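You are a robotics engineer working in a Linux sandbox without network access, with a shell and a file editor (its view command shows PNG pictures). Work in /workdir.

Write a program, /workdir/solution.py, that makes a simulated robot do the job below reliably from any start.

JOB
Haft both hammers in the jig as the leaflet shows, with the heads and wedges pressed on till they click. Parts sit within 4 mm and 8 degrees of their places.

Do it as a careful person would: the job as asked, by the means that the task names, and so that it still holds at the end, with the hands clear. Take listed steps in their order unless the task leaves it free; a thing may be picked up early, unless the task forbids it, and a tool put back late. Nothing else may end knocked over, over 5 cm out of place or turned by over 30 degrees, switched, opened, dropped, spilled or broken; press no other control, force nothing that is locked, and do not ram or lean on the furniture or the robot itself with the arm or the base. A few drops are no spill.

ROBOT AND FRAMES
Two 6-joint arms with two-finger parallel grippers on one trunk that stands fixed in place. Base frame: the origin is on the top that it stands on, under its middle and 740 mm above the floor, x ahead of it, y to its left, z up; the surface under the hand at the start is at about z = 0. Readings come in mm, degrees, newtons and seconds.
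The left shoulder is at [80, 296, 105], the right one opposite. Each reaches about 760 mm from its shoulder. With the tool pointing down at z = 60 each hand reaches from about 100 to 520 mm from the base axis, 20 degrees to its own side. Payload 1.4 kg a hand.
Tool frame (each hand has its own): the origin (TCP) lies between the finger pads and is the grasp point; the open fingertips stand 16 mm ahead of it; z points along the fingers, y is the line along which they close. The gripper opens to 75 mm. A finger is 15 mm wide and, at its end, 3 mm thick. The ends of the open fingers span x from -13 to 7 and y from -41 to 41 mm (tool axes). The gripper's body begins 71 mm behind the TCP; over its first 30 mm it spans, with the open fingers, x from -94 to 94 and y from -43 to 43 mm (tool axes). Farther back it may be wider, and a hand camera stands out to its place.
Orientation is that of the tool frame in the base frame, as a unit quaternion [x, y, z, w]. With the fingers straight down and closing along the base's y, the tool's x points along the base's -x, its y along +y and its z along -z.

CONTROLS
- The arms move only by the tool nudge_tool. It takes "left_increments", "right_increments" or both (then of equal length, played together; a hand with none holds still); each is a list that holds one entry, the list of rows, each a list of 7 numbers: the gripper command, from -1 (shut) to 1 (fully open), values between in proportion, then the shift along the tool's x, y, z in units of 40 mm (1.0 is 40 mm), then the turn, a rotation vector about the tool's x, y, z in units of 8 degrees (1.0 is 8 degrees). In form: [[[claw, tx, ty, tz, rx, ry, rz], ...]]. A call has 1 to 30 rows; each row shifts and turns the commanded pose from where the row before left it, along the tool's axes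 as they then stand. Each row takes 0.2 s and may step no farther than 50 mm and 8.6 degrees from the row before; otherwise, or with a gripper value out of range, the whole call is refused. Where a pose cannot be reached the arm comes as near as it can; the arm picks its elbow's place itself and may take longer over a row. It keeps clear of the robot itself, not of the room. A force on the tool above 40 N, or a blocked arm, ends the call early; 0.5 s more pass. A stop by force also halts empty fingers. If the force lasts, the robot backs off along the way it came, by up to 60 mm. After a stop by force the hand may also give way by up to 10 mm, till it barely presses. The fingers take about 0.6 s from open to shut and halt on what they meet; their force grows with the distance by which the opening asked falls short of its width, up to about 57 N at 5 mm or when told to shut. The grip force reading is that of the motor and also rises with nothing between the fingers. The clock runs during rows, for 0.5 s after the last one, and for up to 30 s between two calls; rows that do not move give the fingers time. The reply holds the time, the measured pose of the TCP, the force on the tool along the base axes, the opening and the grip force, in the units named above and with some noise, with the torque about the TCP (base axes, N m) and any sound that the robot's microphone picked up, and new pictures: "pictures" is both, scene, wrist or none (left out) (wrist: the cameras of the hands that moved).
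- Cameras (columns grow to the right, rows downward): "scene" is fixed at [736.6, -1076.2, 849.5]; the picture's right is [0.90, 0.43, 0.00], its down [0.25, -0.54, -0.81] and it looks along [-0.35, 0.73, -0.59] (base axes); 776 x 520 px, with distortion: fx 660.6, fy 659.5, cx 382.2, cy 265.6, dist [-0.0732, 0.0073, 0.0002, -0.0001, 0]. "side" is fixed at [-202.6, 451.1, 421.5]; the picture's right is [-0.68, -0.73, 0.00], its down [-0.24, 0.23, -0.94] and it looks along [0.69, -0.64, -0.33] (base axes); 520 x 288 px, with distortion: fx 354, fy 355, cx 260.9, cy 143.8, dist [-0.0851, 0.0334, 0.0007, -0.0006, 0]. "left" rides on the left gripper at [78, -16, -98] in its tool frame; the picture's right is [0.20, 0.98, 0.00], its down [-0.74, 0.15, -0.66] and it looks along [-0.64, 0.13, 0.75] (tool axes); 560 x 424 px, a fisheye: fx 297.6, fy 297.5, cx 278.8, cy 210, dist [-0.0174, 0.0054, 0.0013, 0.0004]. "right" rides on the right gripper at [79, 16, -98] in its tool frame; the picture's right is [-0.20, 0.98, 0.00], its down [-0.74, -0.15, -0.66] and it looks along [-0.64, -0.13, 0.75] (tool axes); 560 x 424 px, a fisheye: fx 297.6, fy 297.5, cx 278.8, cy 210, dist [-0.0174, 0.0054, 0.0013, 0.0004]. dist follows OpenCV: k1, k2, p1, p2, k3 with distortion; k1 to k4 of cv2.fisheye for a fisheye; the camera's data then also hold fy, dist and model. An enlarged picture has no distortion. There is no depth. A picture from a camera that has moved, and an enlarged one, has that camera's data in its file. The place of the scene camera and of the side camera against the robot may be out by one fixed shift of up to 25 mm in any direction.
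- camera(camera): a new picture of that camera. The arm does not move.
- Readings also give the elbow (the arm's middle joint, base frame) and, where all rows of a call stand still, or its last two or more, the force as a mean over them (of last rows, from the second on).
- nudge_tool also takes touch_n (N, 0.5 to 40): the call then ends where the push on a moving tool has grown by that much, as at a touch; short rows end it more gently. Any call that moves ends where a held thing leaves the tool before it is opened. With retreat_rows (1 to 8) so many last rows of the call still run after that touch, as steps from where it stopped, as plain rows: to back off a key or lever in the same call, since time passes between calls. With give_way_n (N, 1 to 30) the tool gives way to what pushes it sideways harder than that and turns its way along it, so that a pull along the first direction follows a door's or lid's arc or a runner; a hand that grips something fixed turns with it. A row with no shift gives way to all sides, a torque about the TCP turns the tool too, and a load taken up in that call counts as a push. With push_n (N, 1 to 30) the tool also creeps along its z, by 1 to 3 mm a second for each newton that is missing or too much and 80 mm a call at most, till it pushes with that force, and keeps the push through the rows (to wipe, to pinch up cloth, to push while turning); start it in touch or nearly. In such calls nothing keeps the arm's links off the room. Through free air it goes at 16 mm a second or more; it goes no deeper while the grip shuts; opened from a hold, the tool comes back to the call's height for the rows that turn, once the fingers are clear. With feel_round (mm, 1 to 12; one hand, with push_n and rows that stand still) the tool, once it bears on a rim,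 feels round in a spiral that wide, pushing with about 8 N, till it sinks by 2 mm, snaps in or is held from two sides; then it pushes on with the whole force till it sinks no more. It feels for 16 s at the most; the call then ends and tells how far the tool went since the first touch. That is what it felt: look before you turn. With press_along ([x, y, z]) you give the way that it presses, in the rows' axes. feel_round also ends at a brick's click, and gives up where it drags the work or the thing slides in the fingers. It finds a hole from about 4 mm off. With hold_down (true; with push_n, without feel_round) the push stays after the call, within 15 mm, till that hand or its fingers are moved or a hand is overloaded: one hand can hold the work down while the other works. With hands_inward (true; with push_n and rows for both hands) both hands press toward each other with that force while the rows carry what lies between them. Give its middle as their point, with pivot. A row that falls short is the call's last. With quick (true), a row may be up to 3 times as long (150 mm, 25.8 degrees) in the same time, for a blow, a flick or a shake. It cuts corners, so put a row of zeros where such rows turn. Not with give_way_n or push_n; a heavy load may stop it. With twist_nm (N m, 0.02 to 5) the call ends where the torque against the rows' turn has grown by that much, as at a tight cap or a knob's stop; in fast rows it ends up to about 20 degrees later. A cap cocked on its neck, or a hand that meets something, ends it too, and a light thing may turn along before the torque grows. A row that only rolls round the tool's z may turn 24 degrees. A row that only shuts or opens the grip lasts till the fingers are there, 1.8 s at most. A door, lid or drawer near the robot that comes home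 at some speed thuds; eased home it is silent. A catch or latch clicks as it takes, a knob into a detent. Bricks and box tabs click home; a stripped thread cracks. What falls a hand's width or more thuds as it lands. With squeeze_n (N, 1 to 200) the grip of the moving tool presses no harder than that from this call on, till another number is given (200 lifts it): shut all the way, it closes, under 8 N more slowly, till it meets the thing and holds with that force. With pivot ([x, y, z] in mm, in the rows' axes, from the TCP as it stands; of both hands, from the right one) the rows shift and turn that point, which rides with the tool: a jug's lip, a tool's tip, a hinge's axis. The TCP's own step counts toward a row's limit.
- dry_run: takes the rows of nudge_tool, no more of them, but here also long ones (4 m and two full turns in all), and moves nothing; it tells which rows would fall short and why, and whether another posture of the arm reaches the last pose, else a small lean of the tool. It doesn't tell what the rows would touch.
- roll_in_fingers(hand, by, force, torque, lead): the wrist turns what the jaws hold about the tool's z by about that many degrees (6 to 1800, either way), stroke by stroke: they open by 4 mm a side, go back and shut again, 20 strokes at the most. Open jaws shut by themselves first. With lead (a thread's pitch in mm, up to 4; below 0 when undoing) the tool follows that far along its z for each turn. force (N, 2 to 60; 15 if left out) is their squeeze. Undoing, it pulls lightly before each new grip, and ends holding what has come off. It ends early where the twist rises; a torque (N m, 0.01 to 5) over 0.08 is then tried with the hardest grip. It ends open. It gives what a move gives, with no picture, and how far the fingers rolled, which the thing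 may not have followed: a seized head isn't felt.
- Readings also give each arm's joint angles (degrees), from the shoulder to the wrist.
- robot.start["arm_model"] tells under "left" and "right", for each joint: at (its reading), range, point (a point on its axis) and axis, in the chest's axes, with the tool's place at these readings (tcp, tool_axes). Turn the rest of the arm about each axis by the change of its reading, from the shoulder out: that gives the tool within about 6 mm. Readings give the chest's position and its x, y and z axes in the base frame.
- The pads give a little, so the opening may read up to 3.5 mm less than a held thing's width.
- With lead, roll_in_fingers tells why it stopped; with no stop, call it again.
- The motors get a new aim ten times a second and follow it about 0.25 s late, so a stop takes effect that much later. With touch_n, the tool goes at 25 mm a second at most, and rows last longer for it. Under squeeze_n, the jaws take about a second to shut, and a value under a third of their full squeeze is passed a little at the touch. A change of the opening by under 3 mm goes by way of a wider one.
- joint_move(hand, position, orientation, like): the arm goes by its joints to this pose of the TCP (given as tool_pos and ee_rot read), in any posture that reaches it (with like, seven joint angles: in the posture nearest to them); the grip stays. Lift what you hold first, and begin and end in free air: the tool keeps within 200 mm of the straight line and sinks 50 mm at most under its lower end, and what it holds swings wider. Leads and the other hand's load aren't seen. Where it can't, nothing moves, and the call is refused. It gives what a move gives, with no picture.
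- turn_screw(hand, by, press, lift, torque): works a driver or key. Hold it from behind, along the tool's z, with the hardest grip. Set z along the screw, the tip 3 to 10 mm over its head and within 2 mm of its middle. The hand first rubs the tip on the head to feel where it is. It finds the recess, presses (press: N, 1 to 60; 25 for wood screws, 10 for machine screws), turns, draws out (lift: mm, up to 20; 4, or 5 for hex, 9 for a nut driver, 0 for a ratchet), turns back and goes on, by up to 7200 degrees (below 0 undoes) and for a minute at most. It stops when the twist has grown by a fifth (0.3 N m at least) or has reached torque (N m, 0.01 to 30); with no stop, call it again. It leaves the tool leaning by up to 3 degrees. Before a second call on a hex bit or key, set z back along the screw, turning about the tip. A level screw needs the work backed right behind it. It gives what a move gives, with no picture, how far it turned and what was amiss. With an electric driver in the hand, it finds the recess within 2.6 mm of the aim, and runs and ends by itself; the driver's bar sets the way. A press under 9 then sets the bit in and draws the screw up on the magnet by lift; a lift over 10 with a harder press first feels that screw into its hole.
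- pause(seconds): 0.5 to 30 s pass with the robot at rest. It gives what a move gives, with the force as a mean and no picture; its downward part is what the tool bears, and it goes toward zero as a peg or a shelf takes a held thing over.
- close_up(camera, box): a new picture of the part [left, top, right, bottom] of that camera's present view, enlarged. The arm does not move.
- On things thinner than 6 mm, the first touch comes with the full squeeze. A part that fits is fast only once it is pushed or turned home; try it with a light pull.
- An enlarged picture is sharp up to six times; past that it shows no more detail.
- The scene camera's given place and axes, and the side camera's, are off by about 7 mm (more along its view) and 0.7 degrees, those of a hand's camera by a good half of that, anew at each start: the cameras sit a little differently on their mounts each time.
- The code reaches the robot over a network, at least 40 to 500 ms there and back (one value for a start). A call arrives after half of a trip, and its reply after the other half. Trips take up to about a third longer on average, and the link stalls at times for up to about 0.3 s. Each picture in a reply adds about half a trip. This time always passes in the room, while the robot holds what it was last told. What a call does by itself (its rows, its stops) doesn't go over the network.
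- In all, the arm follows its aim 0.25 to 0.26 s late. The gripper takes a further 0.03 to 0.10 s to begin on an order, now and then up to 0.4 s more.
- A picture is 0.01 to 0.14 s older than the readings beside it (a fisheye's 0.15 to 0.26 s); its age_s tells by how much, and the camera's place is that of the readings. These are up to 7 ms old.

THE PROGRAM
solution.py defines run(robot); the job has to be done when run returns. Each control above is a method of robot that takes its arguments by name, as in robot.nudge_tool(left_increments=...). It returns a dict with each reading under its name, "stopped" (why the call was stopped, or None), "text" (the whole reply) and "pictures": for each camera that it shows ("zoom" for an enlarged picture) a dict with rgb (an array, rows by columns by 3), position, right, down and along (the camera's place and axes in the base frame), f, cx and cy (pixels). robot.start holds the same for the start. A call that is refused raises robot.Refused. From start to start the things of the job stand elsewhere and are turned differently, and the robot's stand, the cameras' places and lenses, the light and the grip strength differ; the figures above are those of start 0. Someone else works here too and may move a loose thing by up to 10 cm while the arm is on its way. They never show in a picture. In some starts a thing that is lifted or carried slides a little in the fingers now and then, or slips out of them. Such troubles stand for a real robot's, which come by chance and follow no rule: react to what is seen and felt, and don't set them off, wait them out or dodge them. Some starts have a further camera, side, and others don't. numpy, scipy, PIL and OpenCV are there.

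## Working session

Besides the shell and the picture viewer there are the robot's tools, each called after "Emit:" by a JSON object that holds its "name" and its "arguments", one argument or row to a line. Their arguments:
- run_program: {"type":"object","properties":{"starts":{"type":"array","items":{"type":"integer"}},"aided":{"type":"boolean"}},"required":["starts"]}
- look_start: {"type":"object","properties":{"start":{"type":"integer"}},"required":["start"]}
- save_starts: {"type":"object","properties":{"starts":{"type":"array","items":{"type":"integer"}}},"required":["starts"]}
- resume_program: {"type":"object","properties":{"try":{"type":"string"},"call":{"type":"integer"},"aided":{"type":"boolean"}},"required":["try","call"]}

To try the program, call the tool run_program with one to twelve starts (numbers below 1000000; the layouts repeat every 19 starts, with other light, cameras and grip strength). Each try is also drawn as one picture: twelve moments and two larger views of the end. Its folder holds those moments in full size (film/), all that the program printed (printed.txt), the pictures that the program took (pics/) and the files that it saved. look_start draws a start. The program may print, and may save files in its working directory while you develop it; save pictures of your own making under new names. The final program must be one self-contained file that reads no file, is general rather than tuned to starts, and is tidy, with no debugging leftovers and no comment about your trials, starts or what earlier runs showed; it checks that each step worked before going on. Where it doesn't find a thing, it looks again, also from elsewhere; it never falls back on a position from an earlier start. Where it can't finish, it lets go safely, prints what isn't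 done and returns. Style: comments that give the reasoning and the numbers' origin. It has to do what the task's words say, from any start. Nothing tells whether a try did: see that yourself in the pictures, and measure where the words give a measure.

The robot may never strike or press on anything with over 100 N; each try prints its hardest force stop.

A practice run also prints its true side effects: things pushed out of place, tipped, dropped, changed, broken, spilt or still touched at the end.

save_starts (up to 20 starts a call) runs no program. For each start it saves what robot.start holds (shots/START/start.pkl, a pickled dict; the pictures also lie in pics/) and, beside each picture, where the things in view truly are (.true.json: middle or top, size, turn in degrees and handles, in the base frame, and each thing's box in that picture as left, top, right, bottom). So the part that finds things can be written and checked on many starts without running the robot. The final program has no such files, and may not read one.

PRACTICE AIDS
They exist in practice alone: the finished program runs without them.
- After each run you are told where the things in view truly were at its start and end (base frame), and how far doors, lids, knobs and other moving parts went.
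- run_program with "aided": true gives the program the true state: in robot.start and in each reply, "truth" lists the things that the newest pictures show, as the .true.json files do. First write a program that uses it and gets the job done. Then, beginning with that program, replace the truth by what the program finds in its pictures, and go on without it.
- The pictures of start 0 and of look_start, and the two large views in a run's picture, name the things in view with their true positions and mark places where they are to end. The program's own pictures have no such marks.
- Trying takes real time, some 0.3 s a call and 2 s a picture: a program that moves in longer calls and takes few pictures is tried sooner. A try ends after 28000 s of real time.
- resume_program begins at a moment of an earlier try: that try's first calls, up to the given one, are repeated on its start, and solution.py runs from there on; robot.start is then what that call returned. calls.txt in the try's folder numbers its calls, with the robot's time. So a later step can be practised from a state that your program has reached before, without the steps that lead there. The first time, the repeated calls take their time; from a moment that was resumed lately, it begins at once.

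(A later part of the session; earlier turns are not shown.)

```bash
cd /workdir && cat src/50_arm.py src/60_bench.py
```

```text
# ---------------------------------------------------------------------------
# Moving an arm
# ---------------------------------------------------------------------------

class Trouble(Exception):
    """A step did not go as planned."""


class Lost(Trouble):
    """A thing is nowhere to be seen."""


class Awkward(Trouble):
    """A thing lies so that the fingers cannot get round it."""


class Arm(Kinematics):
    """An arm with soft, sticky joints. Poses here are true ones, as far as the joints'
    errors are known; joint angles are as the motors read them."""

    # From pressing on the table: each joint is a spring (N m per degree) between its
    # command and its reading, and it moves only when they differ by STICK degrees.
    SPRINGS = np.radians([80, 80, 80, 10, 10, 10])
    STICK = 0.42
    # From views of the jig in many postures: the arm's foot and its readings are off by
    # fixed amounts, and these by a little more that changes from posture to posture.
    FOOT = spread([7, 3.5, 1.5, 0.15, 0.15, 0.1])
    OFFSETS = spread([0.6, 0.6, 0.6, 2, 2, 3])
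    PLAY = spread([0.1, 0.12, 0.12, 0.2, 0.2, 0.2])

    def __init__(self, bench, hand):
        super().__init__(hand)
        self.bench, self.hand, self.belief = bench, hand, bench.belief
        belief = self.belief
        belief.set((hand, "foot"), pose(self.foot), self.FOOT)
        belief.set((hand, "offsets"), None, self.OFFSETS)
        belief.set((hand, "play"), None, self.PLAY)
        self.q = None
        self.read(bench.robot.start)
        self.command, self.goal = self.forward(self.q), self.q      # the commanded pose; the angles meant by it
        self.lead, self.trim = np.zeros(6), np.zeros(6)
        self.opening, self.held = 75.0, None
        self.shy = 0.0      # mm by which it keeps farther from itself, once the robot has found it too near

    def read(self, reply):
        turned_to = Rotation.from_quat(reply[self.hand + "_ee_rot"]).as_matrix()
        self.is_at(self.inverse(pose(reply[self.hand + "_tool_pos"], turned_to))[0])
        self.width, self.posture = reply[self.hand + "_gripper_width"], list(reply[self.hand + "_joint angles"])

    def is_at(self, q):
        if self.q is not None:
            self.belief.fade((self.hand, "play"), np.exp(-0.01 - norm(q - self.q) / 40), self.PLAY)
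        self.q = q

    def errors(self):
        return self.belief[self.hand, "offsets"] + self.belief[self.hand, "play"]

    def stand(self):
        return self.belief[self.hand, "foot"] @ shift(*-self.foot)

    def tool(self, q=None):
        return self.stand() @ self.forward((self.q if q is None else q) + self.errors())

    def solve(self, T):
        """The readings at which the tool truly is at T, and the room to their limits."""
        q, room = self.inverse(inv(self.stand()) @ T)
        q = q - self.errors()
        return q, min(room + 2, (q - self.LOW).min(), (self.HIGH - q).min())

    def strain(self, q, force, point):
        """How far the commands must lie beyond the joints for a point of the tool
        to push with a force (base axes)."""
        rates = self.rates(q, apply(self.forward(q), point))[:3]
        return np.degrees(rates).T @ force / 1000 / self.SPRINGS

    def might(self, q, way, point):
        """The hardest push along a way, in newtons. The robot takes an arm for blocked when a
        joint trails its command by 19 degrees or the tool by 120 mm, and it stops at 40 N."""
        def allowed(aim):
            return (np.abs(aim - q).max() < 18 and norm(gap(self.forward(q), self.forward(aim))[:3]) < 112
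                    and np.minimum(aim - self.LOW, self.HIGH - aim).min() > 2)

        rate = self.strain(q, unit(way), point)
        return next((force for force in range(32, 0, -1) if allowed(q + force * rate)), 0)

    def aim(self, q, force=(0, 0, 0), point=(0, 0, 0)):
        """The joint commands that hold the arm and its load at q while it pushes with a force."""
        aim = q + self.trim + self.STICK * self.lead + self.strain(q, force, point)
        if self.held:
            aim = aim + self.strain(q, WEIGHTS[self.held] * UP, apply(self.belief[self.held], SHAPES[self.held].middle))
        return np.clip(aim, self.LOW + 1.5, self.HIGH - 1.5)

    def send(self, aims, pace):
        """Leads the commanded pose through joint commands, by pace mm a row at most."""
        rows, q = [], self.inverse(self.command)[0]
        for aim in aims:
            for count in itertools.count(1):
                poses = [self.command] + [self.forward(q + (aim - q) * (k + 1) / count) for k in range(count)]
                steps = np.array([gap(A, B) for A, B in zip(poses, poses[1:])])
                if norm(steps[:, :3]).max() <= pace and norm(steps[:, 3:]).max() <= min(8, pace / 2):
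                    break
            rows += [[self.opening / 37.5 - 1, *(s / [40, 40, 40, 8, 8, 8]).tolist()] for s in steps]
            q, self.command = aim, poses[-1]
        for first in range(0, len(rows), 30):
            self.order("nudge_tool", **{self.hand + "_increments": [rows[first:first + 30]]})

    def jump(self, aim):
        """Sets the command outright, where rows only tell changes."""
        T = self.command = self.forward(aim)
        self.order("joint_move", hand=self.hand, position=T[:3, 3].tolist(), like=self.posture,
                   orientation=Rotation.from_matrix(T[:3, :3]).as_quat().tolist())

    def order(self, control, **arguments):
        """One call that moves the arm, and what came of it."""
        reply = self.bench.call(control, **arguments)
        self.read(reply)
        trouble = reply["stopped"]
        if "out of reach" in reply["text"]:
            trouble, self.shy = "a pose was out of reach", min(self.shy + 3, 12)
        if self.held and self.width < 1.2:      # the thinnest thing, a wedge, reads over 2 mm
            trouble = f"the {self.held} slipped out"
            self.unload()
        if trouble:
            raise Trouble(f"{self.hand} arm: {trouble}")

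    def unload(self):
        """From now on the held thing stays where it is."""
        if self.held:
            self.bench.put(self.held, lambda: self.bench.place(self.held), 0.0)
        self.held = None

    @contextlib.contextmanager
    def watchful(self):
        """If a move goes wrong, the arm is told to stay where it has got to."""
        try:
            yield
        except Trouble:
            for _ in range(2):
                self.goal, self.lead = self.q, np.zeros(6)
                with contextlib.suppress(Trouble):
                    self.jump(self.aim(self.q))
                    break
            else:
                self.command = self.forward(self.q)
            raise

    def follow(self, path, pace=40.0, force=(0, 0, 0), point=(0, 0, 0), rest=0):
        """Goes through joint angles. Each command leads its joint by what friction takes.
        A head in a level hand makes the tool hang up to 70 mm under its command. Rows that
        end like that are taken for a blocked arm, so such steps are made by joint_move."""
        steps = []
        for q in path:
            self.lead = np.clip(self.lead + (q - self.goal) / 0.15, -1, 1)
            self.goal, aim = q, self.aim(q, force, point)
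            height = min(self.forward(q)[2, 3], self.forward(q + self.errors())[2, 3])
            steps.append((bool(self.held) and self.forward(aim)[2, 3] - height > 50, aim))
        with self.watchful():
            for hangs, group in itertools.groupby(steps, lambda pair: pair[0]):
                aims = [aim for _, aim in group]
                if hangs:
                    for aim in aims:
                        self.jump(aim)
                else:
                    self.send(aims + aims[-1:] * rest, pace)

    def relax(self):
        """Ends all pushing, without moving: each command goes to where its joint is."""
        self.goal, self.lead = self.q, np.zeros(6)
        self.follow([self.q], 14, rest=1)

    def straight(self, T, pace=15.0, **options):
        """Goes to a pose along a straight line."""
        start = self.tool(self.goal)
        way = gap(start, T)
        count = int(max(norm(way[:3]) / (0.7 * pace), norm(way[3:]) / 5)) + 1
        solved = [self.solve(start @ step(way * (k + 1) / count)) for k in range(count)]
        if min(room for _, room in solved) < 0:
            raise Trouble(f"the {self.hand} arm cannot reach there")
        self.follow([q for q, _ in solved], pace, **options)

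    def settle(self, T, point=(0, 0, 0), within=(1, 1, 1.5, 1, 1, 1), tries=6):
        """Brings a point of the tool to its place at the pose T, within so many mm and degrees
        (base axes). A joint lands only within 0.17 degrees of its aim, so of all sets
        of joints the one is moved that leaves the least error, this scatter included."""
        for attempt in range(tries + 1):
            now = self.tool()
            miss = np.r_[apply(T, point) - apply(now, point), rotvec(T @ inv(now))] / within
            if norm(miss[:2]) < 1 and np.abs(miss).max() < 1 or attempt == tries:
                return attempt < tries
            rates, best = self.rates(self.q, apply(self.forward(self.q), point)) / np.c_[list(within)], (np.inf, None)
            for moved in list(itertools.product((0, 1), repeat=6))[1:]:
                dq = np.linalg.lstsq(rates * moved, miss, rcond=None)[0] * moved
                left = norm(miss - rates @ dq) ** 2 + (0.17 * norm(rates.T)) ** 2 @ moved
                best = min(best, (left, dq), key=lambda pair: pair[0])
            self.goal, self.lead = self.q, np.sign(best[1]) * (np.abs(best[1]) > 0.02)
            self.follow([self.q + best[1]], 15)
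            self.trim = np.clip(self.trim + 0.6 * np.abs(self.lead) * (self.goal - self.q), -1.2, 1.2)

    def plumb(self, q, point):
        """The turn of one joint that lowers a point of the tool by 1 mm, most nearly
        straight down. While one joint turns, friction keeps the others where they are."""
        rates = self.rates(q, apply(self.forward(q), point))[:3]
        joint = min((1, 2, 3), key=lambda j: np.hypot(norm(rates[:2, j]), 0.5) / abs(rates[2, j]))
        return -np.eye(6)[joint] / rates[2, joint]

    def grip(self, opening):
        self.opening, self.trim = opening, np.zeros(6)
        with self.watchful():
            self.send([self.inverse(self.command)[0]] * 3, 40)


# ---------------------------------------------------------------------------
# The things on the bench, and keeping clear of them
# ---------------------------------------------------------------------------

def beads(start, end, radius, count):
    return np.c_[np.linspace(start, end, count), np.full(count, radius)]


class Balls:
    """Spheres (x, y, z, radius) that stand for an arm."""

    def __init__(self, balls):
        self.balls = balls

    def hides(self, eye, points, grow=0.0, beyond=None):
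        rays, to = points - eye, self.balls[:, :3] - eye
        t = np.clip(rays @ to.T / (norm(rays) ** 2)[:, None], 0, 1)
        return (norm(t[..., None] * rays[:, None] - to) < self.balls[:, 3] + grow).any(1)


def moved(T, balls):
    return np.c_[apply(T, balls[:, :3]), balls[:, 3]]


def far(a, b):
    """About the most that any part of an arm moves between two postures, in mm."""
    return norm((a - b) * [7, 7, 6, 4.5, 3, 2.5])


def apart(a, b):
    return (norm(a[:, None, :3] - b[:, :3]) - a[:, None, 3] - b[:, 3]).min()


# The arm's links at HOME, link by link, from pictures; the sizes of its base and of the
# plate under that are what the controller keeps the hand away from.
PLATE = beads((0, -90, 20), (0, 90, 20), 48, 7)
LINKS = [np.array([[0, 0, 20, 47], [0, 0, 50, 47], [20, 0, 105, 51.0]]),
         beads((20, 0, 160), (20, 0, 369), 38, 6),
         np.vstack([beads((70, 0, 425), (265, 0, 429), 38, 6), beads((60, 0, 379), (200, 0, 413), 38, 4)]),
         np.array([[265, 0, 385, 38], [315, 0, 355, 42.0]]),
         np.array([[265, 0, 355, 38.0]])]
POLE = beads((0, 0, 20), (0, 0, 320), 48, 7)
FOLDED = np.array([20, -40, 110, 78, 90, 0.0])      # hand drawn in and high, looking at the table


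def hand_balls(side, opening):
    """The fingertips, and the rest of the hand with its camera, in the tool's frame."""
    rows = [(14, 5, -5, 2, 3), (7, 5, -11, 2.2, 3), (-1, 4, -17, 2.8, 3), (-11, 3, -24, 3.8, 4),
            (-22, 1, -32, 6, 4), (-35, -1, -43, 9, 4), (-48, -3, -60, 11, 4), (-62, -6, -86, 13.5, 5)]
    fingers = [beads((x0, s * (opening / 2 + r), z), (x1, s * (opening / 2 + r), z), r, n)
               for z, x0, x1, r, n in rows for s in (1, -1)]
    body = [beads((-6, y, -85), (-86, y, -85), 14, 4) for y in (-31, 0, 31)]
    body += [beads((-44, 0, -115), (-44, 0, -140), 32, 2), [[-85, 0, -107, 22]],
             beads((5, 3 * side, -116), (62, 14 * side, -110), 8, 4), [[86, 18 * side, -107, 19]]]
    return np.vstack(fingers[:8]), np.vstack(fingers[8:] + body)


class Bench:
    """The arms, and the things that have been found."""

    def __init__(self, robot):
        self.robot, self.belief, self.things = robot, Belief(), []
        self.arms = [Arm(self, hand) for hand in ("left", "right")]
        self.racked = {hammer.wedge for hammer in HAMMERS}
        self.listen_for, self.clicked = None, set()
        self.site = None        # where the jig stood at first, which tells where the leaflet is

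    def call(self, control, **arguments):
        """Calls the robot. A click that it hears is put down to the part being fitted."""
        try:
            reply = getattr(self.robot, control)(**arguments)
        except self.robot.Refused as refusal:
            raise Trouble(f"{control} was refused: {refusal}") from refusal
        if re.search("heard.*(snap|click)", reply["text"]):
            self.clicked.add(self.listen_for)
        return reply

    def put(self, name, value, error):
        self.belief.set(name, value, error)
        if name not in self.things:
            self.things.append(name)

    def place(self, name):
        """A thing's pose. A held thing's unknown is its pose in the hand."""
        for arm in self.arms:
            if arm.held == name:
                return arm.tool() @ self.belief[name]
        return self.belief[name]

    def forget(self, names):
        self.things = [name for name in self.things if name not in names]

    def pocket(self, name):
        return self.place("rack") @ shift(HAMMER_OF[name].slot, 0, RACK_FLOOR)

    def place_wedges(self, names=None):
        for name in names or sorted(self.racked):
            self.put(name, lambda: self.pocket(name), spread([0.4, 0.4, 0.2, 1.5, 1.5, 2]))

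    def ground(self, points):
        """The height of what a small thing would lie on at some points: table, jig or rack."""
        height = np.zeros(len(points))
        for name in {"jig", "rack"} & set(self.things):
            local = apply(inv(self.place(name)), points)[:, :2]
            for low, high in SHAPES[name].boxes:
                height = np.maximum(height, high[2] * ((low[:2] < local) & (local < high[:2])).all(1))
        return height

    def feet(self):
        return np.vstack([POLE] + [moved(shift(*arm.foot), np.vstack([PLATE, LINKS[0]])) for arm in self.arms])

    def room_at(self, point, but):
        """How far a point is from the robot's feet, the leaflet and all things but one."""
        gaps = [norm(np.maximum(np.abs(apply(inv(self.place(name)), point) - box.mean(0)) - (box[1] - box[0]) / 2, 0))
                for name in self.things if name != but for box in SHAPES[name].boxes]
        return min(*gaps, self.to_leaflet([point])[0], apart(np.r_[point, 0][None], self.feet()))

    def links(self, arm, q):
        links = arm.stand() @ np.array(arm.links(q + arm.errors()))
        return [moved(L, balls) for L, balls in zip(links, LINKS)], links[5] @ arm.TOOL

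    def balls(self, arm, q=None):
        links, tool = self.links(arm, arm.q if q is None else q)
        return np.vstack(links + [moved(tool, b) for b in hand_balls(arm.sign, arm.width)])

    def to_leaflet(self, points):
        """How far points are in front of the leaflet and the wall on which it leans. Its foot is
        155 mm behind the jig's middle, it slopes back by 35 degrees, and the wall is at 345 mm."""
        if self.site is None:
            return np.full(len(points), np.inf)
        _, y, z = apply(inv(self.site), points).T
        return np.minimum((155 - y) * 0.82 + z * 0.57, 345 - y)

    def travel(self, arm, goal, pace=45.0):
        """Goes to joint angles by a clear way: a wide one at a good pace, a narrow one slowly."""
        if far(arm.goal, goal) < 1:
            return
        space = Space(self, arm)
        path = space.route(arm.goal, goal, 22)
        if not path:
            path, pace = space.route(arm.goal, goal, 9), pace / 2
        if not path:
            raise Trouble(f"no clear way for the {arm.hand} arm")
        legs = []
        for a, b in zip(path, path[1:]):        # each leg starts and ends gently, for the wrist's sake
            count = int(far(a, b) / pace) + 2
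            legs += [a + (b - a) * (0.4 * s + 0.6 * np.sin(s * np.pi / 2) ** 2) for s in np.arange(1, count + 1) / count]
        arm.trim = np.zeros(6)
        arm.follow(legs, 48, rest=2)


class Space:
    """How much room one arm has, with the things and the other arm where they are now.
    The fingertips and the load may come as near as they like to the things in touching,
    which may also name the table, and to whatever is no higher than floor."""

    def __init__(self, bench, arm, touching=(), opening=None, load=None, without=(), floor=0.0):
        self.bench, self.arm, self.touches_table = bench, arm, "table" in touching
        self.tips, self.hand = hand_balls(arm.sign, max(arm.opening, arm.width) if opening is None else opening)
        self.load = np.zeros((0, 4))
        name, T = load or (arm.held, arm.held and bench.belief[arm.held])
        if name:
            low, high = SHAPES[name].corners.min(0), SHAPES[name].corners.max(0)
            half = np.eye(3)[np.argmax(high - low)] * np.max(high - low) / 2
            radius = np.sort(high - low)[1] * 0.6
            ends = (low + high) / 2 + np.outer([-1, 1], half - unit(half) * radius * 0.7)
            self.load = moved(T, beads(*ends, radius, int(2 * norm(half) / radius) + 1))
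        boxes = [(inv(bench.place(other) @ shift(*box.mean(0))), (box[1] - box[0]) / 2,
                  other in touching or other not in STROKES and box[1, 2] <= floor)
                 for other in bench.things if other not in (name, arm.held, *without) for box in SHAPES[other].boxes]
        self.frames = np.array([box[0] for box in boxes]).reshape(-1, 4, 4)
        self.halves = np.array([box[1] for box in boxes]).reshape(-1, 1, 3)
        self.touched = np.array([box[2] for box in boxes], bool)
        other, = (other for other in bench.arms if other is not arm)
        self.others = np.vstack([POLE, bench.balls(other), moved(shift(*other.foot), PLATE)])
        self.plate = moved(bench.belief[arm.hand, "foot"], PLATE)

    def clearance(self, q):
        links, tool = self.bench.links(self.arm, q)
        near, hand = moved(tool, np.vstack([self.tips, self.load])), moved(tool, self.hand)
        balls = np.vstack([near, hand, *links[2:], links[1][2:]])
        local = balls[:, :3] @ self.frames[:, :3, :3].transpose(0, 2, 1) + self.frames[:, None, :3, 3]
        gaps = norm(np.maximum(np.abs(local) - self.halves, 0)) - balls[:, 3]
        gaps[self.touched, :len(near)] = np.inf
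        own = np.vstack([self.plate, *links[:2], links[2][:4]])
        return min(gaps.min(initial=np.inf),
                   (balls[:, 2] - balls[:, 3])[len(near) * self.touches_table:].min(),
                   (self.bench.to_leaflet(balls[:, :3]) - balls[:, 3])[len(self.tips) * self.touches_table:].min(),
                   apart(balls[len(self.tips) - 4:], self.others) - 15 - self.arm.shy,
                   2 * (apart(np.vstack([near[len(self.tips) - 4:], hand]), own) - 1.5 - self.arm.shy))

    def slack(self, poses, gap_needed=5.0):
        """What the worst of some tool poses has to spare, in mm or in degrees of a joint."""
        solved = [self.arm.solve(T) for T in poses]
        least = min(room - 4 for _, room in solved)
        return least if least < 0 else min(least, *[self.clearance(q) - gap_needed for q, _ in solved])

    def route(self, start, goal, margin):
        """Postures that lead from start to goal with a margin to everything, which may shrink
        toward an end that has less. Two trees grow from the ends toward postures drawn at
        random and toward each other; the way on which they meet is then pulled straight."""
        arm, random = self.arm, np.random.default_rng(0)
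        ends = [(q, self.clearance(q)) for q in (start, goal)]

        def reach(a, b):      # the clear part of the line from a to b
            line = list(np.linspace(a, b, int(far(a, b) / 15) + 2))
            return list(itertools.takewhile(lambda q: self.clearance(q) >= min(
                margin, *[room - 2 + margin / 150 * far(q, end) for end, room in ends]), line[1:])), len(line) - 1

        def grow(tree, q):
            way = min(tree, key=lambda way: far(way[-1], q))
            steps, needed = reach(way[-1], q)
            tree.extend(way + [steps[k]] for k in range(len(steps) - 1, 0, -5))
            return way + steps[-1:], len(steps) == needed

        def straightened(path):
            line = [q for a, b in zip(path, path[1:]) for q in np.linspace(a, b, int(far(a, b) / 80) + 2)[1:]]
            out = path[:1]
            while line:
                last = next((k for k in range(len(line) - 1, 0, -1) if grow([[out[-1]]], line[k])[1]), 0)
                out, line = out + [line[last]], line[last + 1:]
            return out

        trees, paths = [[[start]], [[goal]]], []
        if grow(trees[0], goal)[1]:
            return [start, goal]
        for k in range(400):
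            q = start + (goal - start) * random.uniform(-0.1, 1.1)
            q[1:] += (FOLDED - q)[1:] * np.clip(random.uniform(-1, 1.3), 0, 1)     # there is most room drawn in
            q += random.standard_normal(6) * random.uniform(5, 35)
            q = np.clip(q, arm.LOW + [6, 6, 20, 6, 12, 6], arm.HIGH - [6, 6, 6, 6, 12, 6])
            if np.abs(arm.inverse(arm.forward(q))[0] - q).max() > 1:      # the robot would take another posture
                continue
            first, _ = grow(trees[k % 2], q)
            second, met = grow(trees[1 - k % 2], first[-1])
            if met:
                paths.append(straightened(straightened(first + second[-2::-1])[::-1])[::1 if k % 2 else -1])
            if len(paths) == 3 or paths and k > 60:
                return min(paths, key=lambda way: sum(map(far, way, way[1:])) + 100 * len(way))
        return None
```

```bash
cd /workdir && cat src/30_vision.py src/40_belief.py src/00_head.py; cat /tmp/hy.py; cat devtools.py | head -150
```

```text
# ---------------------------------------------------------------------------
# Pictures, and fitting outlines to them
# ---------------------------------------------------------------------------

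def soft(x):
    return 1 / (1 + np.exp(-np.clip(x, -30, 30)))


def tints(rgb):
    """Log red over green, log green over blue and log brightness. The first two
    do not change with shadow; the offset of 8 tames the grain in dark pixels."""
    rgb = rgb + np.float32(8)
    return np.stack([np.log(rgb[..., 0] / rgb[..., 1]), np.log(rgb[..., 1] / rgb[..., 2]),
                     np.log(rgb @ np.float32([0.3, 0.5, 0.2]))], -1)


class View:
    """A picture with its camera. Colours are taken relative to the green mat, which
    cancels the light and the camera's cast. Where the mat's tints aren't known yet,
    it is the least red of the large bright areas."""

    def __init__(self, picture, mat=None):
        self.rgb = cv2.GaussianBlur(np.asarray(picture["rgb"], np.float32), (0, 0), 0.7)
        self.size = np.array(self.rgb.shape[1::-1])
        axes = np.array([picture["right"], picture["down"], picture["along"]], float).T
        self.told = pose(picture["position"], Rotation.from_matrix(axes).as_matrix())
        self.f = np.array([picture["f"], picture.get("fy", picture["f"])], float)
        self.centre = np.array([picture["cx"], picture["cy"]], float)
        self.model, self.dist = picture.get("model"), np.array(picture.get("dist", np.zeros(5)), float)
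        every = tints(cv2.resize(self.rgb, None, fx=0.25, fy=0.25, interpolation=cv2.INTER_AREA)).reshape(-1, 3)
        if mat is None:
            bright = every[every[:, 2] > np.percentile(every[:, 2], 85) - 0.75]
            mat = np.median(bright[np.abs(bright[:, 0] - np.percentile(bright[:, 0], 12)) < 0.04], axis=0)
        green = every[(norm(every[:, :2] - mat[:2]) < 0.07) & (every[:, 2] > mat[2] - 0.9)]
        self.mat = mat if len(green) < 0.1 * len(every) else np.append(mat[:2], np.percentile(green[:, 2], 65))

    def project(self, points):
        """Pixels of points given in the camera's frame."""
        xy, z, k = points[..., :2], points[..., 2:], self.dist
        if self.model == "fisheye":
            r = np.maximum(norm(xy)[..., None], 1e-9)
            t = np.arctan2(r, z)
            return self.centre + self.f * xy / r * t * np.polyval([k[3], k[2], k[1], k[0], 1], t * t)
        xy = np.where(z > 1, xy / np.maximum(z, 1), 1e3)
        r2 = np.minimum((xy * xy).sum(-1, keepdims=True), 1.5)
        return self.centre + self.f * xy * (1 + k[0] * r2 + k[1] * r2 * r2)

    def covers(self, pixels, border=3):
        inside = ((pixels >= border) & (pixels <= self.size - 1 - border)).all(-1)
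        return inside & (norm(pixels - self.centre) < 305) if self.model == "fisheye" else inside

    def colours(self, pixels):
        flat = np.float32(pixels).reshape(-1, 2)
        rows = np.resize(flat, (-(-len(flat) // 512), 512, 2))
        rgb = cv2.remap(self.rgb, rows, None, cv2.INTER_LINEAR, borderMode=cv2.BORDER_REPLICATE)
        return rgb.reshape(-1, 3)[:len(flat)].reshape(*pixels.shape[:-1], 3)

    def likeness(self, rgb):
        """How much colours look like wood, steel and a hole, 0 to 1. Against the mat, greys read
        about +0.27 red and -0.2 yellow, the woods over +0.5 red; the blackened steel is
        under half as bright even on its lit side."""
        red, yellow, light = np.moveaxis(tints(rgb) - self.mat, -1, 0)
        wood = soft((red + 0.5 * yellow - 0.38) / 0.05)
        not_green = soft((red - yellow - 0.17) / 0.04)
        steel = (1 - wood) * np.maximum(not_green * soft((-0.3 - light) / 0.08), soft((-1.0 - light) / 0.08))
        return np.stack([wood, steel, soft(-light / 0.4)], -1)

    def mask(self, material):
        """How much each pixel looks like a material. A small shiny thing may have any colour,
        but stands out from its surroundings."""
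        if material != SHINY:
            return self.likeness(self.rgb)[..., material]
        ground = cv2.medianBlur(np.uint8(self.rgb), 31)
        return soft((norm((tints(self.rgb) - tints(ground)) * [1, 1, 0.5]) - 0.15) / 0.03)


class Edges:
    """What a picture shows across the outline that a solid would have at the pose T (in
    the camera's frame): for each bit of the outline, how strong a fitting edge is at each
    pixel's distance along its normal, up to reach. Screens are what may stand in the way:
    (solid, its pose in the camera's frame, a margin)."""

    def __init__(self, view, solid, T, reach, screens, most=260):
        eye = inv(T)[:3, 3]
        chosen, normals = solid.outline(eye)
        points = solid.points[chosen]
        pixels = view.project(apply(T, points))
        keep = np.flatnonzero(view.covers(pixels))
        cell = 3.0      # pixels: edges nearer than this to each other would tell the same twice
        while True:
            cells = np.floor(pixels[keep] / cell) @ [1, 4096] + 0.1 * solid.material[chosen[keep]]
            keep = keep[np.unique(cells, return_index=True)[1]]
            if len(keep) <= most:
                break
            cell *= 1.4
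        # Marks stay in view when they are flush with something. Black before black shows no edge,
        # so for steel the line of sight has to be clear beyond the outline as well.
        lifted = points + 0.4 * normals + 0.8 * unit(eye - points) + 2 * solid.left[chosen] * solid.is_mark[chosen, None]
        beyond = np.where(solid.material[chosen, None] == STEEL, eye + 2 * (points + normals - eye), lifted)
        for other, place, margin in [(solid, T, 0.0), *screens]:
            into = inv(place) @ T
            keep = keep[~other.hides(inv(place)[:3, 3], apply(into, lifted[keep]), margin, apply(into, beyond[keep]))]
        self.count, self.reach = len(keep), reach
        if not self.count:
            return
        self.points, self.normals, self.pixels = points[keep], normals[keep], pixels[keep]
        self.material = solid.material[chosen[keep]]
        across = view.project(apply(T, self.points + 0.1 * self.normals)) - self.pixels
        self.scale = norm(across) / 0.1       # pixels per mm
        self.lever = np.c_[self.normals, np.radians(np.cross(self.points, self.normals))] * self.scale[:, None]
        across = unit(across)
        line = self.pixels[:, None] + np.arange(-reach - 2, reach + 3.0)[:, None] * across[:, None]
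        aside = across[:, None, ::-1] * [1.2, -1.2]
        rgb = (view.colours(line - aside) + view.colours(line) + view.colours(line + aside)) / 3
        like = view.likeness(rgb)[np.arange(self.count), :, np.minimum(self.material, HOLE)]
        drop = np.clip(like[:, :-4] - like[:, 4:], 0, 1)
        fits = np.where(self.material[:, None] == HOLE, np.minimum(8 * drop, 1), 0.3 * like[:, :-4] + 0.7 * drop)
        fits[self.material > HOLE] = 0.4        # a mirror may have any colour, and so may what shows through a cut
        self.slope = norm(rgb[:, 3:-1] - rgb[:, 1:-3]) / 2 * view.covers(line[:, 2:-2], 1)
        self.strength = fits * self.slope / (self.slope + 5)

    def peaks(self):
        """The four best edges on each normal: offsets to a fraction of a pixel, strengths."""
        s, row = self.slope, np.arange(self.count)[:, None]
        top = (s[:, 1:-1] > s[:, :-2]) & (s[:, 1:-1] >= s[:, 2:])
        strength = np.where(top, self.strength[:, 1:-1], 0)
        best = np.argsort(-strength, axis=1)[:, :4]
        before, at, after = s[row, best], s[row, best + 1], s[row, best + 2]
        fraction = 0.5 * (after - before) / np.maximum(2 * at - before - after, 1e-6)
        return best + 1 - self.reach + np.clip(fraction, -0.5, 0.5), strength[row, best]


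class Fit:
    """Finds the step x from an expected pose T (in the camera's frame; prior is the
    covariance of x) that lays a solid's outline on a picture's edges. share is then the
    part of the visible outline that lies on an edge, and found counts those bits."""

    def __init__(self, view, solid, T, prior, screens=(), seed=0):
        self.view, self.solid, self.T, self.prior, self.screens = view, solid, T, prior, screens
        self.x, self.cov, self.searched = np.zeros(6), prior, False
        self.share, self.found, self.marks = 0.0, 0, 0
        if self.measure(1).count < 8:
            return
        doubt = np.sqrt(np.percentile((self.edges.lever @ prior * self.edges.lever).sum(1), 80))     # pixels
        last = max(0.8, 0.12 * np.median(self.edges.scale))      # the shapes are good to a tenth of a mm or two
        if doubt > 3 * last:
            self.search(int(min(3 * doubt + 4, 90)), seed)
        for width in np.geomspace(np.clip(doubt, 2 * last, 6 * last), last, 4):
            self.refine(width, last)

    def measure(self, reach):
        self.edges = Edges(self.view, self.solid, self.T @ step(self.x), reach, self.screens)
        return self.edges

    def rates(self):
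        """How many pixels each bit of the outline moves outward for each part of x."""
        return self.edges.lever @ carry(turn(*self.x[3:]))

    def search(self, reach, seed, rounds=6, tries=500):
        """A wide search for a first hold: draws of x are scored by the edge strength
        under their outlines, and the draws close in on the best ones."""
        random, cov, self.searched = np.random.default_rng(seed), self.prior * 1.5, True
        for _ in range(rounds):
            if self.measure(reach).count < 8:
                return
            draws = random.standard_normal((tries, 6)) @ np.linalg.cholesky(cov).T
            moved = draws @ self.rates().T
            blur = float(np.clip(0.2 * moved.std(), 1.0, 12))
            field = np.pad(cv2.GaussianBlur(self.edges.strength, (0, 1), blur, sigmaY=1e-3), ((0, 0), (1, 1)))
            index = np.clip(np.rint(moved + reach + 1), 0, field.shape[1] - 1).astype(int)
            total = self.x + draws
            score = field[np.arange(len(field)), index].mean(1)
            score *= np.exp(-0.01 * (total @ np.linalg.inv(self.prior) * total).sum(1))
            best = draws[np.argsort(-score)[:tries // 20]]
            self.x = self.x + best[:6].mean(0)
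            cov = np.cov(best.T) + 0.08 * cov

    def refine(self, width, last):
        """Least squares to the nearest strong edges within a band (pixels)."""
        self.share, self.found = 0.0, 0
        if self.measure(int(3 * width + 3)).count < 8:
            return
        rates, (offsets, strengths) = self.rates(), self.edges.peaks()
        dx, row, pull = np.zeros(6), np.arange(len(rates)), np.linalg.inv(self.prior)
        for _ in range(4):
            trust = strengths * np.exp(-0.5 * ((offsets - (rates @ dx)[:, None]) / (1.5 * width)) ** 2)
            best = trust.argmax(1)
            # Neighbouring bits share their errors, so each counts as if twice as vague.
            weight = trust[row, best] / max(width, 2 * last) ** 2
            self.cov = np.linalg.inv(rates.T @ (weight[:, None] * rates) + pull)
            dx = self.cov @ (rates.T @ (weight * offsets[row, best]) - pull @ self.x)
        self.x = self.x + dx
        near = max(2 * width, 0.4 * np.median(self.edges.scale))
        self.hits = (strengths[row, best] > 0.1) & (np.abs(offsets[row, best] - rates @ dx) < near)
        faint = np.isin(self.edges.material, (HOLE, POLISH, CUT))      # these often show no edge at all
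        self.found, self.marks = self.hits.sum(), (self.hits & faint).sum()
        self.share = self.found / np.where(self.hits | ~faint, 1, 0.4).sum()

    def merit(self):
        """The hits less the misses."""
        return self.found * (2 - 1 / self.share) if self.found else -np.inf


# ---------------------------------------------------------------------------
# What is known, and how well
# ---------------------------------------------------------------------------

def spread(sizes, frame=None):
    """The covariance of a pose's error from six standard deviations. These hold in its own
    axes, or in those of another frame, in which the pose is then given."""
    A = np.diag(np.asarray(sizes, float)) if frame is None else carry(frame) * sizes
    return A @ A.T


class Belief:
    """Everything that is known only roughly, as one Kalman filter: the joints' errors,
    the cameras' mountings and the things' poses. Each unknown is six numbers. Since their
    errors are kept together, two things seen in one picture are known against each other
    far better than either is known in the room."""

    def __init__(self):
        self.slots, self.anchors, self.used = {}, {}, set()
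        self.x, self.cov = np.zeros(0), np.zeros((0, 0))

    def __getitem__(self, name):
        self.used.add(name)
        x, anchor = self.x[self.slots[name]], self.anchors[name]
        return x.copy() if anchor is None else anchor @ step(x)

    def rates(self, f):
        """The pose that f() works out from the unknowns, and its derivative by them."""
        self.used = set()
        T, J = f(), np.zeros((6, len(self.x)))
        for slot in [self.slots[name] for name in self.used]:
            for i in range(slot.start, slot.stop):
                self.x[i] += 0.01
                D = inv(T) @ f()
                self.x[i] -= 0.01
                J[:, i] = 100 * np.r_[D[:3, 3], np.degrees(D[[2, 0, 1], [1, 2, 0]] - D[[1, 2, 0], [2, 0, 1]]) / 2]
        return T, J

    def doubt(self, f):
        """The standard deviations of the pose f()."""
        J = self.rates(f)[1]
        return np.sqrt(np.diag(J @ self.cov @ J.T))

    def set(self, name, value, error):
        """Starts an unknown anew: as a pose, as a function of the others that gives a pose,
        or (None) as six plain numbers about zero."""
        if name not in self.slots:
            self.slots[name] = slice(len(self.x), len(self.x) + 6)
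            self.x, self.cov = np.pad(self.x, (0, 6)), np.pad(self.cov, (0, 6))
        anchor, J = self.rates(value) if callable(value) else (value, np.zeros((6, len(self.x))))
        slot, shared = self.slots[name], J @ self.cov
        own = shared @ J.T + error
        self.cov[slot], self.cov[:, slot] = shared, shared.T
        self.cov[slot, slot], self.x[slot], self.anchors[name] = own, 0, anchor

    def loosen(self, name, error):
        self.cov[self.slots[name], self.slots[name]] += error

    def fade(self, name, keep, error):
        """Lets an unknown that wanders about zero forget all but a share of its past."""
        slot = self.slots[name]
        self.x[slot] *= keep
        self.cov[slot] *= keep
        self.cov[:, slot] *= keep
        self.loosen(name, (1 - keep ** 2) * error)

    def learn(self, f, fit, error):
        """Takes in a fit of the pose f(). error is what no fit can get below."""
        weight = np.linalg.inv(fit.cov) - np.linalg.inv(fit.prior)
        blunt = np.linalg.inv(np.eye(6) + weight @ error)
        weight, pull = blunt @ weight, blunt @ np.linalg.solve(fit.cov, fit.x)
        before = self.x.copy()
        for _ in range(2):      # once more from the new estimate, as turns of some degrees aren't linear
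            T, J = self.rates(f)
            now = gap(fit.T, T)
            J = np.linalg.solve(carry(turn(*now[3:])), J)
            gain = self.cov @ J.T @ np.linalg.inv(np.eye(6) + weight @ J @ self.cov @ J.T)
            self.x = before + gain @ (pull - weight @ (now + J @ (before - self.x)))
        self.cov = self.cov - gain @ weight @ J @ self.cov
        self.cov = (self.cov + self.cov.T) / 2
"""Haft two hammers in the jig: shafts, then heads, then wedges, as the leaflet shows."""

import collections
import contextlib
import itertools
import re

import cv2
import numpy as np
from scipy.spatial import ConvexHull
from scipy.spatial.transform import Rotation


import sys; sys.path.insert(0,'/workdir')
from rec import *
import pickle,collections,lib
def w(a): return (a+90)%180-90
rows=[f for f in pickle.load(open('/tmp/headfits.pkl','rb')) if not 30<f['truth']['tilt']<150]
data=[]
for f in rows:
    T=f['T']@step(f['x']); W=f['cam']@T
    if W[2,2]<0.98: continue
    data.append((f,mkview(f['pic']),T@turn(z=w(f['truth']['yaw']-heading(W[:3,0])))))
def test(shapes,verbose=True,only=''):
  G=collections.defaultdict(list)
  for f,v,T in data:
    if only not in f['name']: continue
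    fit=Fit(v,shapes[f['name']],T,f['prior']+spread([0,0,0,0,0,4]),screens(f))
    if fit.found<20: continue
    eye=inv(T)[:3,3]
    G[(f['name'][:5],f['camera'],f['held'],int(round(heading(eye)/20)*20),int(round(np.degrees(np.arctan2(eye[2],norm(eye[:2])))/15)*15))].append((fit.x[5],np.sqrt(fit.cov[5,5]),fit.share,f['share']))
  for k in sorted(G):
    a=np.array(G[k])
    if len(a)>=6 and verbose: print(k,len(a),'mean %.1f sd %.1f formal %.1f share %.2f was %.2f'%(a[:,0].mean(),a[:,0].std(),a[:,1].mean(),a[:,2].mean(),a[:,3].mean()))
  for n in('ball ','cross'):
    a=[g for k in G if k[0]==n for g in G[k]]
    if a: a=np.array(a); print(n,'rms %.2f share %.3f was %.3f low %.2f'%(np.sqrt((a[:,0]**2).mean()),a[:,2].mean(),a[:,3].mean(),np.percentile(a[:,2],5)))
if __name__=='__main__': test(SHAPES)
"""appended to solution.py in dev builds: tracing"""
import sys as _sys, time as _t, pickle as _pk, os as _os, traceback as _tb
np.set_printoptions(precision=1,suppress=True,linewidth=220)
_LOG=open('log.txt','w'); _S=dict(n=0,t=0,truth={},depth=0,pic=0)
def log(*a): print(f"[{_S['n']:3d} {_S['t']:5.0f}]",' '*_S['depth']+' '.join(str(x) for x in a),file=_LOG,flush=True)
class Spy:
    def __init__(s,r,n=0): s.r=r; s.start=r.start; s.Refused=r.Refused; _S['n']=n; s.note(r.start)
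    def note(s,rep):
        _S['t']=rep.get('time_s',_S['t'])
        for t in rep.get('truth',None) or []: _S['truth'][t['name']]=dict(t,n=_S['n'])
        for p in (rep.get('pictures') or {}).values(): _S['picture']=p
        if 'left_tool_pos' in rep: _S['last']={k:v for k,v in rep.items() if k not in('pictures','arm_model')}
    def __getattr__(s,k):
        f=getattr(s.r,k)
        def g(**kw):
            try: rep=f(**kw)
            except s.Refused as e: log('REFUSED',k,e); raise
            _S['n']+=1; s.note(rep)
            extra=[l for l in rep['text'].split('\n') if l and not l.startswith(('left_','right_','time_s','chest','left joints','right joints'))]
            if k not in('camera','close_up') and extra: log('TEXT',' | '.join(extra)[:300])
            return rep
        return g
_TN={'jig':'hafting jig','rack':'wedge rack','hickory shaft':'short hickory shaft','ash shaft':'long ash shaft'}
def vs_truth(bench,name):
    t=_S['truth'].get(_TN.get(name,name)); T=bench.place(name); c=apply(T,SHAPES[name].middle)
    s=f"at {c}"
    if t and t['n']>=_S['n']-1: s+=f" err {c-t['centre']} true yaw {t['yaw']} tilt {t['tilt']}"
    return s+f" yaw {heading(T[:3,0]):.1f} tilt {angle_between(T[:3,2],UP):.1f}"
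def overlay(cam,fit,tag):
    if getattr(cam,'_ov',(None,))[0] is not cam.view: cam._ov=(cam.view,np.ascontiguousarray(cam.view.rgb[...,::-1].clip(0,255).astype(np.uint8)),_S['n'],[0])
    _,im,n,k=cam._ov
    e=fit.edges
    if e.count and hasattr(fit,'hits') and len(fit.hits)==e.count:
        for u,ok in zip(e.pixels,fit.hits): cv2.circle(im,tuple((u*8).round().astype(int)),8,(255,255,0) if ok else (0,0,255),-1,cv2.LINE_AA,3)
    k[0]+=1; cv2.putText(im,tag,(4,im.shape[0]-14*k[0]+6),0,.45,(0,255,255),1)
    cv2.imwrite(f'ov_{n:03d}_{cam.name}.jpg',im,[1,88])
def _wrap(cls,name,after=None,before=None):
    f=getattr(cls,name,None)
    if f is None: return
    def g(s,*a,**k):
        if before: before(s,*a,**k)
        r=f(s,*a,**k)
        if after: after(s,r,*a,**k)
        return r
    setattr(cls,name,g)
_KEY={**{id(v):k for k,v in SHAPES.items()},id(FINGERS[1]):1,id(FINGERS[-1]):-1,id(PALM):'palm',id(OPEN_FINGERS):'fingers'}
_REC=open('fits.pkl','wb')
def _fit(s,r,solid,place,*a,**k):
    s.__dict__.setdefault('_fits',[]).append(r); name=_KEY[id(solid)]; t=_S['truth'].get(_TN.get(name,name))
    if s.__dict__.get('_saved') is not s.view:
        s._saved=s.view; _pk.dump(('pic',_S['n'],s.name,dict({k:v for k,v in _S['picture'].items() if k!='rgb'},jpg=cv2.imencode('.jpg',np.asarray(_S['picture']['rgb'],np.uint8),[1,95,cv2.IMWRITE_JPEG_SAMPLING_FACTOR,cv2.IMWRITE_JPEG_SAMPLING_FACTOR_444])[1]),s.view.mat),_REC)
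    _pk.dump(('fit',dict(n=_S['n'],name=name,by=_sys._getframe(2).f_code.co_name,T=r.T,prior=r.prior,floor=r.floor,x=r.x,share=r.share,found=r.found,cam=s.pose(),truth=t if t and t['n']>=_S['n']-1 else None,held=any(a.held==name for a in s.bench.arms),
        screens=[(_KEY.get(id(o)) or o.balls,T,m) for o,T,m in r.screens])),_REC); _REC.flush()
_wrap(Camera,'fit',_fit)
def _clear(s,*a,**k): s._fits=[]
def _see(s,r,name,*a,**k):
    f=max(s._fits,key=lambda f:f.share); overlay(s,f,f'{name} {r} {f.share:.2f}')
    log('see',s.name,name,r,[f'{f.share:.2f}/{f.edges.count}' for f in s._fits],'x',f.x,vs_truth(s.bench,name) if r else '')
_wrap(Camera,'see',_see,_clear)
def _choose(s,r,guesses,*a,**k):
    if not guesses: return log('choose: no guesses')
    f=max(s._fits,key=lambda f:f.share*(f.found>=40)); overlay(s,f,f'{r} {f.share:.2f}')
    log('choose',s.name,r,' '.join(f'{g[0][:4]}{f.share:.2f}/{f.edges.count}' for g,f in zip(guesses,s._fits)),vs_truth(s.bench,r) if r else guesses[0][1][:2,3])
_wrap(Camera,'choose',_choose,_clear)
_wrap(Camera,'see_fingers',lambda s,r:log('fingers',s.name,r,f'{s._fits[-1].share:.2f}',s._fits[-1].x,s.mat),_clear)
def _st(s): 
    L=_S['last']; return f"dq {s.q-s.goal} F {L[s.hand+'_ft_force']} w {s.width}"
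def _settle(s,r,T,point=(0,0,0),*a,**k): log('settle',r,'miss',apply(s.tool(),point)-apply(T,point),rotvec(s.tool()@inv(T)),'trim',s.trim,'calls',_S['n']-s._n0)
def _n0(s,*a,**k): s._n0=_S['n']
_wrap(Arm,'settle',_settle,_n0)
_wrap(Arm,'straight',lambda s,r,T,*a,**k:log('straight',T[:3,3],k.get('push',''),'miss',s.tool()[:3,3]-T[:3,3],_st(s)))
def _follow(s,r,path,pace=40,push=0,point=(0,0,0),**k):
    if np.any(push) or pace==10 and len(path)==5 and not k.get('point'): log('push',np.round(push,1),'at',apply(s.tool(),point),'off',apply(s.tool(),point)-apply(s.tool(s.goal),point),_st(s))
_wrap(Arm,'follow',_follow)
_wrap(Job,'lower',lambda s,r,name,*a,**k:log('short',s.miss(name)))
_wrap(Job,'check',lambda s,r,name,*a,**k:log('CHECKED',name,s.miss(name)))
_wrap(Arm,'grip',lambda s,r,*a,**k:log('grip',a,s.width,_S['last'][s.hand+'_finger_force']))
_wrap(Bench,'travel',lambda s,r,arm,goal,*a,**k:log('travel',arm.hand,goal.round(),_st(arm)))
def _trace(name):
    f=getattr(Job,name)
    def g(s,*a,**k):
        log('>>',name,*[x if isinstance(x,str) or isinstance(x,list) and x and isinstance(x[0],str) else x.shaft if isinstance(x,Hammer) else '' for x in a],f'cpu {_t.process_time():.0f}'); _S['depth']+=1
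        try: return f(s,*a,**k)
        except Trouble as e:
            if not getattr(e,'seen',0): log('TROUBLE',e); e.seen=1
            raise
        finally: _S['depth']-=1
    setattr(Job,name,g)
for _n,_f in list({**vars(Hands),**vars(Job)}.items()):
    if callable(_f) and not _n.startswith('_') and _n not in('go','look_at','seat','room_to_take','free_spots','watch','look_in_hand','miss','is_in','leading_point','over','work_with','confirm','let_go','do','with_either_arm'): _trace(_n)
def checkpoint(job,tag):
    r=job.bench.robot; hs=[job.bench]
    for h in hs: h.robot=None
    for c in [*job.cameras.values(),job.scene]: c.__dict__.pop('_fits',None); c.__dict__.pop('_ov',None); c.__dict__.pop('_saved',None)
    def flat(o):
        if isinstance(o,(Job,Bench,Arm,Camera,Belief,View)): return (_mk,(type(o).__name__,),o.__dict__)
        if isinstance(o,Hammer): return NotImplemented
        return NotImplemented
    class P(_pk.Pickler):
        def persistent_id(s,o): return o.__name__ if isinstance(o,type) and o in (Job,Bench,Arm,Camera,Belief,View) else None
    views={c:(c.view,c.wide.rgb) for c in [*job.cameras.values(),job.scene]}
    for c in views: c.view=None; c.wide.rgb=None
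    P(open(f'ck_{tag}.pkl','wb')).dump(job); log('CHECKPOINT',tag,'call',_S['n'])
    for c,(v,rgb) in views.items(): c.view=v; c.wide.rgb=rgb
    for h in hs: h.robot=r
def restore(path,robot):
    class U(_pk.Unpickler):
        def persistent_load(s,n): return globals()[n]
    job=U(open(path,'rb')).load()
    job.bench.robot=robot
    return job

def _ck(s,step,name): checkpoint(s,name.split()[0]+name.split()[-1])
_wrap(Job,'insist',None,_ck)
def _ckr(s,name,*a): checkpoint(s,'rec%d'%_S['n'])
_wrap(Job,'recover',None,_ckr)
_run=run
def run(robot):
    try: _run(Spy(robot))
    except Exception: log(_tb.format_exc()); print(_tb.format_exc()[-200:])
```

```bash
cd /workdir && cat src/20_solids.py lib.py rec.py && sed -n 1,40p /tmp/ed1.py | head -12
```

```text
# ---------------------------------------------------------------------------
# Shapes of the things, for matching their outlines to pictures
# ---------------------------------------------------------------------------

WOOD, STEEL, HOLE, POLISH, SHINY, CUT = range(6)


def oval(a, b, n=32):
    t = np.arange(n) * 2 * np.pi / n
    return np.stack([a * np.cos(t), b * np.sin(t)], 1)


def oblong(a, b, r=0.0):
    """A rectangle of half sides a and b with corners rounded to r."""
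    t = np.radians([0, 22.5, 45, 67.5, 90] if r else [45])
    return np.vstack([np.stack([r * np.cos(t + k * np.pi / 2) + sx * (a - r),
                                r * np.sin(t + k * np.pi / 2) + sy * (b - r)], 1)
                      for k, (sx, sy) in enumerate([(1, 1), (-1, 1), (-1, -1), (1, -1)])])


def stack(sections, axis=2):
    """Rings of points from (place along the axis, outline) pairs."""
    rings = np.array([np.c_[outline, np.full(len(outline), at)] for at, outline in sections])
    return np.roll(rings, axis + 1, axis=2)


class Solid:
    """A body skinned over stacks of rings, with flat marks (rims of holes) on it.
    It keeps short bits of edge with the normals of the faces on their two sides,
    and the convex slices between the rings, which tell what it hides."""

    def __init__(self, bodies, marks=(), pitch=3.0, gloss=0.0):
        edges, self.slices, self.gloss = [], [], gloss
        for rings, material in bodies:
            ahead = np.roll(rings, -1, axis=1)
            axis = unit(rings[-1].mean(0) - rings[0].mean(0))
            sides = unit(np.cross(ahead[1:] - rings[:-1], rings[1:] - ahead[:-1]))
            cap = np.broadcast_to(axis, sides[:1].shape)
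            faces = np.concatenate([-cap, sides, cap])
            edges.append((rings, ahead, faces[:-1], faces[1:], material))
            edges.append((rings[:-1], rings[1:], np.roll(sides, 1, axis=1), sides, material))
            for low, high in zip(rings, rings[1:]):
                if np.ptp(np.r_[low, high] @ axis) > 0.05:
                    planes = ConvexHull(np.r_[low, high], qhull_options="QJ").equations
                    self.slices.append((planes[np.unique(planes.round(2), axis=0, return_index=True)[1]], material))
        for ring, normal, material in marks:
            face = np.broadcast_to(np.array(normal, float), ring.shape)
            ahead = np.roll(ring, -1, axis=0)
            outward = unit(np.cross(ahead - ring, face))
            outward *= np.sign(((ring - ring.mean(0)) * outward).sum(1))[:, None]
            edges.append((ring, ahead, face, 1e-3 * outward - face, -1 - material))
        rows = np.vstack([np.c_[np.hstack([np.reshape(v, (-1, 3)) for v in e[:4]]), np.full(np.size(e[0]) // 3, e[4])]
                          for e in edges])
        length = norm(rows[:, 3:6] - rows[:, :3])
        rows, length = rows[length > 1e-3], length[length > 1e-3]
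        count = np.ceil(length / pitch).astype(int)
        share = np.concatenate([(np.arange(n) + 0.5) / n for n in count])[:, None]
        rows = np.repeat(rows, count, axis=0)
        self.points = rows[:, :3] + share * (rows[:, 3:6] - rows[:, :3])
        self.along = unit(rows[:, 3:6] - rows[:, :3])
        self.left, self.right = rows[:, 6:9], rows[:, 9:12]
        self.is_mark = rows[:, 12] < 0
        self.material = np.where(self.is_mark, -1 - rows[:, 12], rows[:, 12]).astype(int)
        self.smooth = (self.left * self.right).sum(1) > np.cos(np.radians(28))
        self.corners = np.vstack([rings.reshape(-1, 3) for rings, _ in bodies])
        self.boxes = np.array([[rings.min((0, 1)), rings.max((0, 1))] for rings, _ in bodies])
        self.middle = (self.corners.min(0) + self.corners.max(0)) / 2
        self.radius = norm(self.corners - self.middle).max()

    def hides(self, eye, points, grow=0.0, beyond=None):
        """Which points lie behind or in this body, grown by some mm, as seen from the eye.
        For its black parts, the points beyond are tested instead, if there are any."""
        hidden = np.zeros(len(points), bool)
        for planes, material in self.slices:
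            room = grow - planes[:, :3] @ eye - planes[:, 3]
            rate = ((points if beyond is None or material != STEEL else beyond) - eye) @ planes[:, :3].T
            t = room / np.where(np.abs(rate) < 1e-9, 1e-9, rate)
            hidden |= np.where(rate < 0, t, 0).max(1) < np.minimum(np.where(rate >= 0, t, 1).min(1), 1)
        return hidden

    def outline(self, eye):
        """The bits of edge that bound the body or a mark as seen from the eye: their
        indices, and their outward normals at right angles to the line of sight. On shiny
        metal each face mirrors something else, so there all edges in view count. Glossy black
        steel ends where it is seen so flatly (gloss is the sine) that it mirrors what is behind."""
        rays = unit(self.points - eye)
        a, b = [(face * rays).sum(1) + self.gloss * (self.material == STEEL) for face in (self.left, self.right)]
        creases = (self.material == SHINY) & ~self.smooth & (np.maximum(a, b) < -0.1)
        chosen = np.flatnonzero(np.where(self.is_mark, a < -0.15, a * b < 0) | creases)
        rays, middle = rays[chosen], unit(self.left[chosen] + self.right[chosen])
        normals = unit(np.cross(self.along[chosen], rays))
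        normals *= np.copysign(1, (normals * middle).sum(1))[:, None]
        rounded = unit(middle - rays * (middle * rays).sum(1)[:, None])
        return chosen, np.where(self.smooth[chosen, None], rounded, normals)

import glob
for _f in sorted(glob.glob('/workdir/src/*.py')):
    exec(compile(open(_f).read(),_f,'exec'))
np.set_printoptions(precision=2,suppress=True,linewidth=200)
"""recorded fits: for f in fits(runs...): f['view'](), f['screens']"""
import sys; sys.path.insert(0,'/workdir')
from lib import *
import pickle,glob,functools
def _stream(path):
    with open(path,'rb') as f:
        while True:
            try: yield pickle.load(f)
            except (EOFError,pickle.UnpicklingError): return
def mkview(pic):
    d,mat=pic; rgb=cv2.imdecode(d['jpg'],1)
    return View(dict(d,rgb=rgb),mat)
def fits(pattern='015_*'):
    for path in sorted(glob.glob(f'/workdir/runs/{pattern}/fits.pkl')):
        pics={}
        for e in _stream(path):
            if e[0]=='pic': pics[e[1]]=(e[2],(e[3],e[4]))
            else:
                f=e[1]; n=max(k for k in pics if k<=f['n']); f['camera'],f['pic']=pics[n]; f['run']=path.split('/')[-2]; yield f
def screens(f):
    S={**SHAPES,1:FINGERS[1],-1:FINGERS[-1],'palm':PALM}
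    return [(Balls(k) if isinstance(k,np.ndarray) else S[k],T,m) for k,T,m in f['screens']]
def draw(view,fit,tag=''):
    im=np.ascontiguousarray(view.rgb[...,::-1].clip(0,255).astype(np.uint8)); e=fit.edges
    if e.count and hasattr(fit,'hits') and len(fit.hits)==e.count:
        for u,ok in zip(e.pixels,fit.hits): cv2.circle(im,tuple((u*8).round().astype(int)),8,(255,255,0) if ok else (0,0,255),-1,cv2.LINE_AA,3)
    cv2.putText(im,f'{tag} {fit.share:.2f}',(4,im.shape[0]-8),0,.45,(0,255,255),1); return im
import re
def sub(path, old, new, count=1):
    s=open(path).read()
    assert s.count(old)>=1, (path, old[:60])
    assert count!=1 or s.count(old)==1, ('many', path, old[:60])
    open(path,'w').write(s.replace(old,new))

# ---- arm
sub('src/50_arm.py','''class Lost(Trouble):
    """A thing is nowhere to be seen."""
''','''class Lost(Trouble):
    """A thing is nowhere to be seen."""
```

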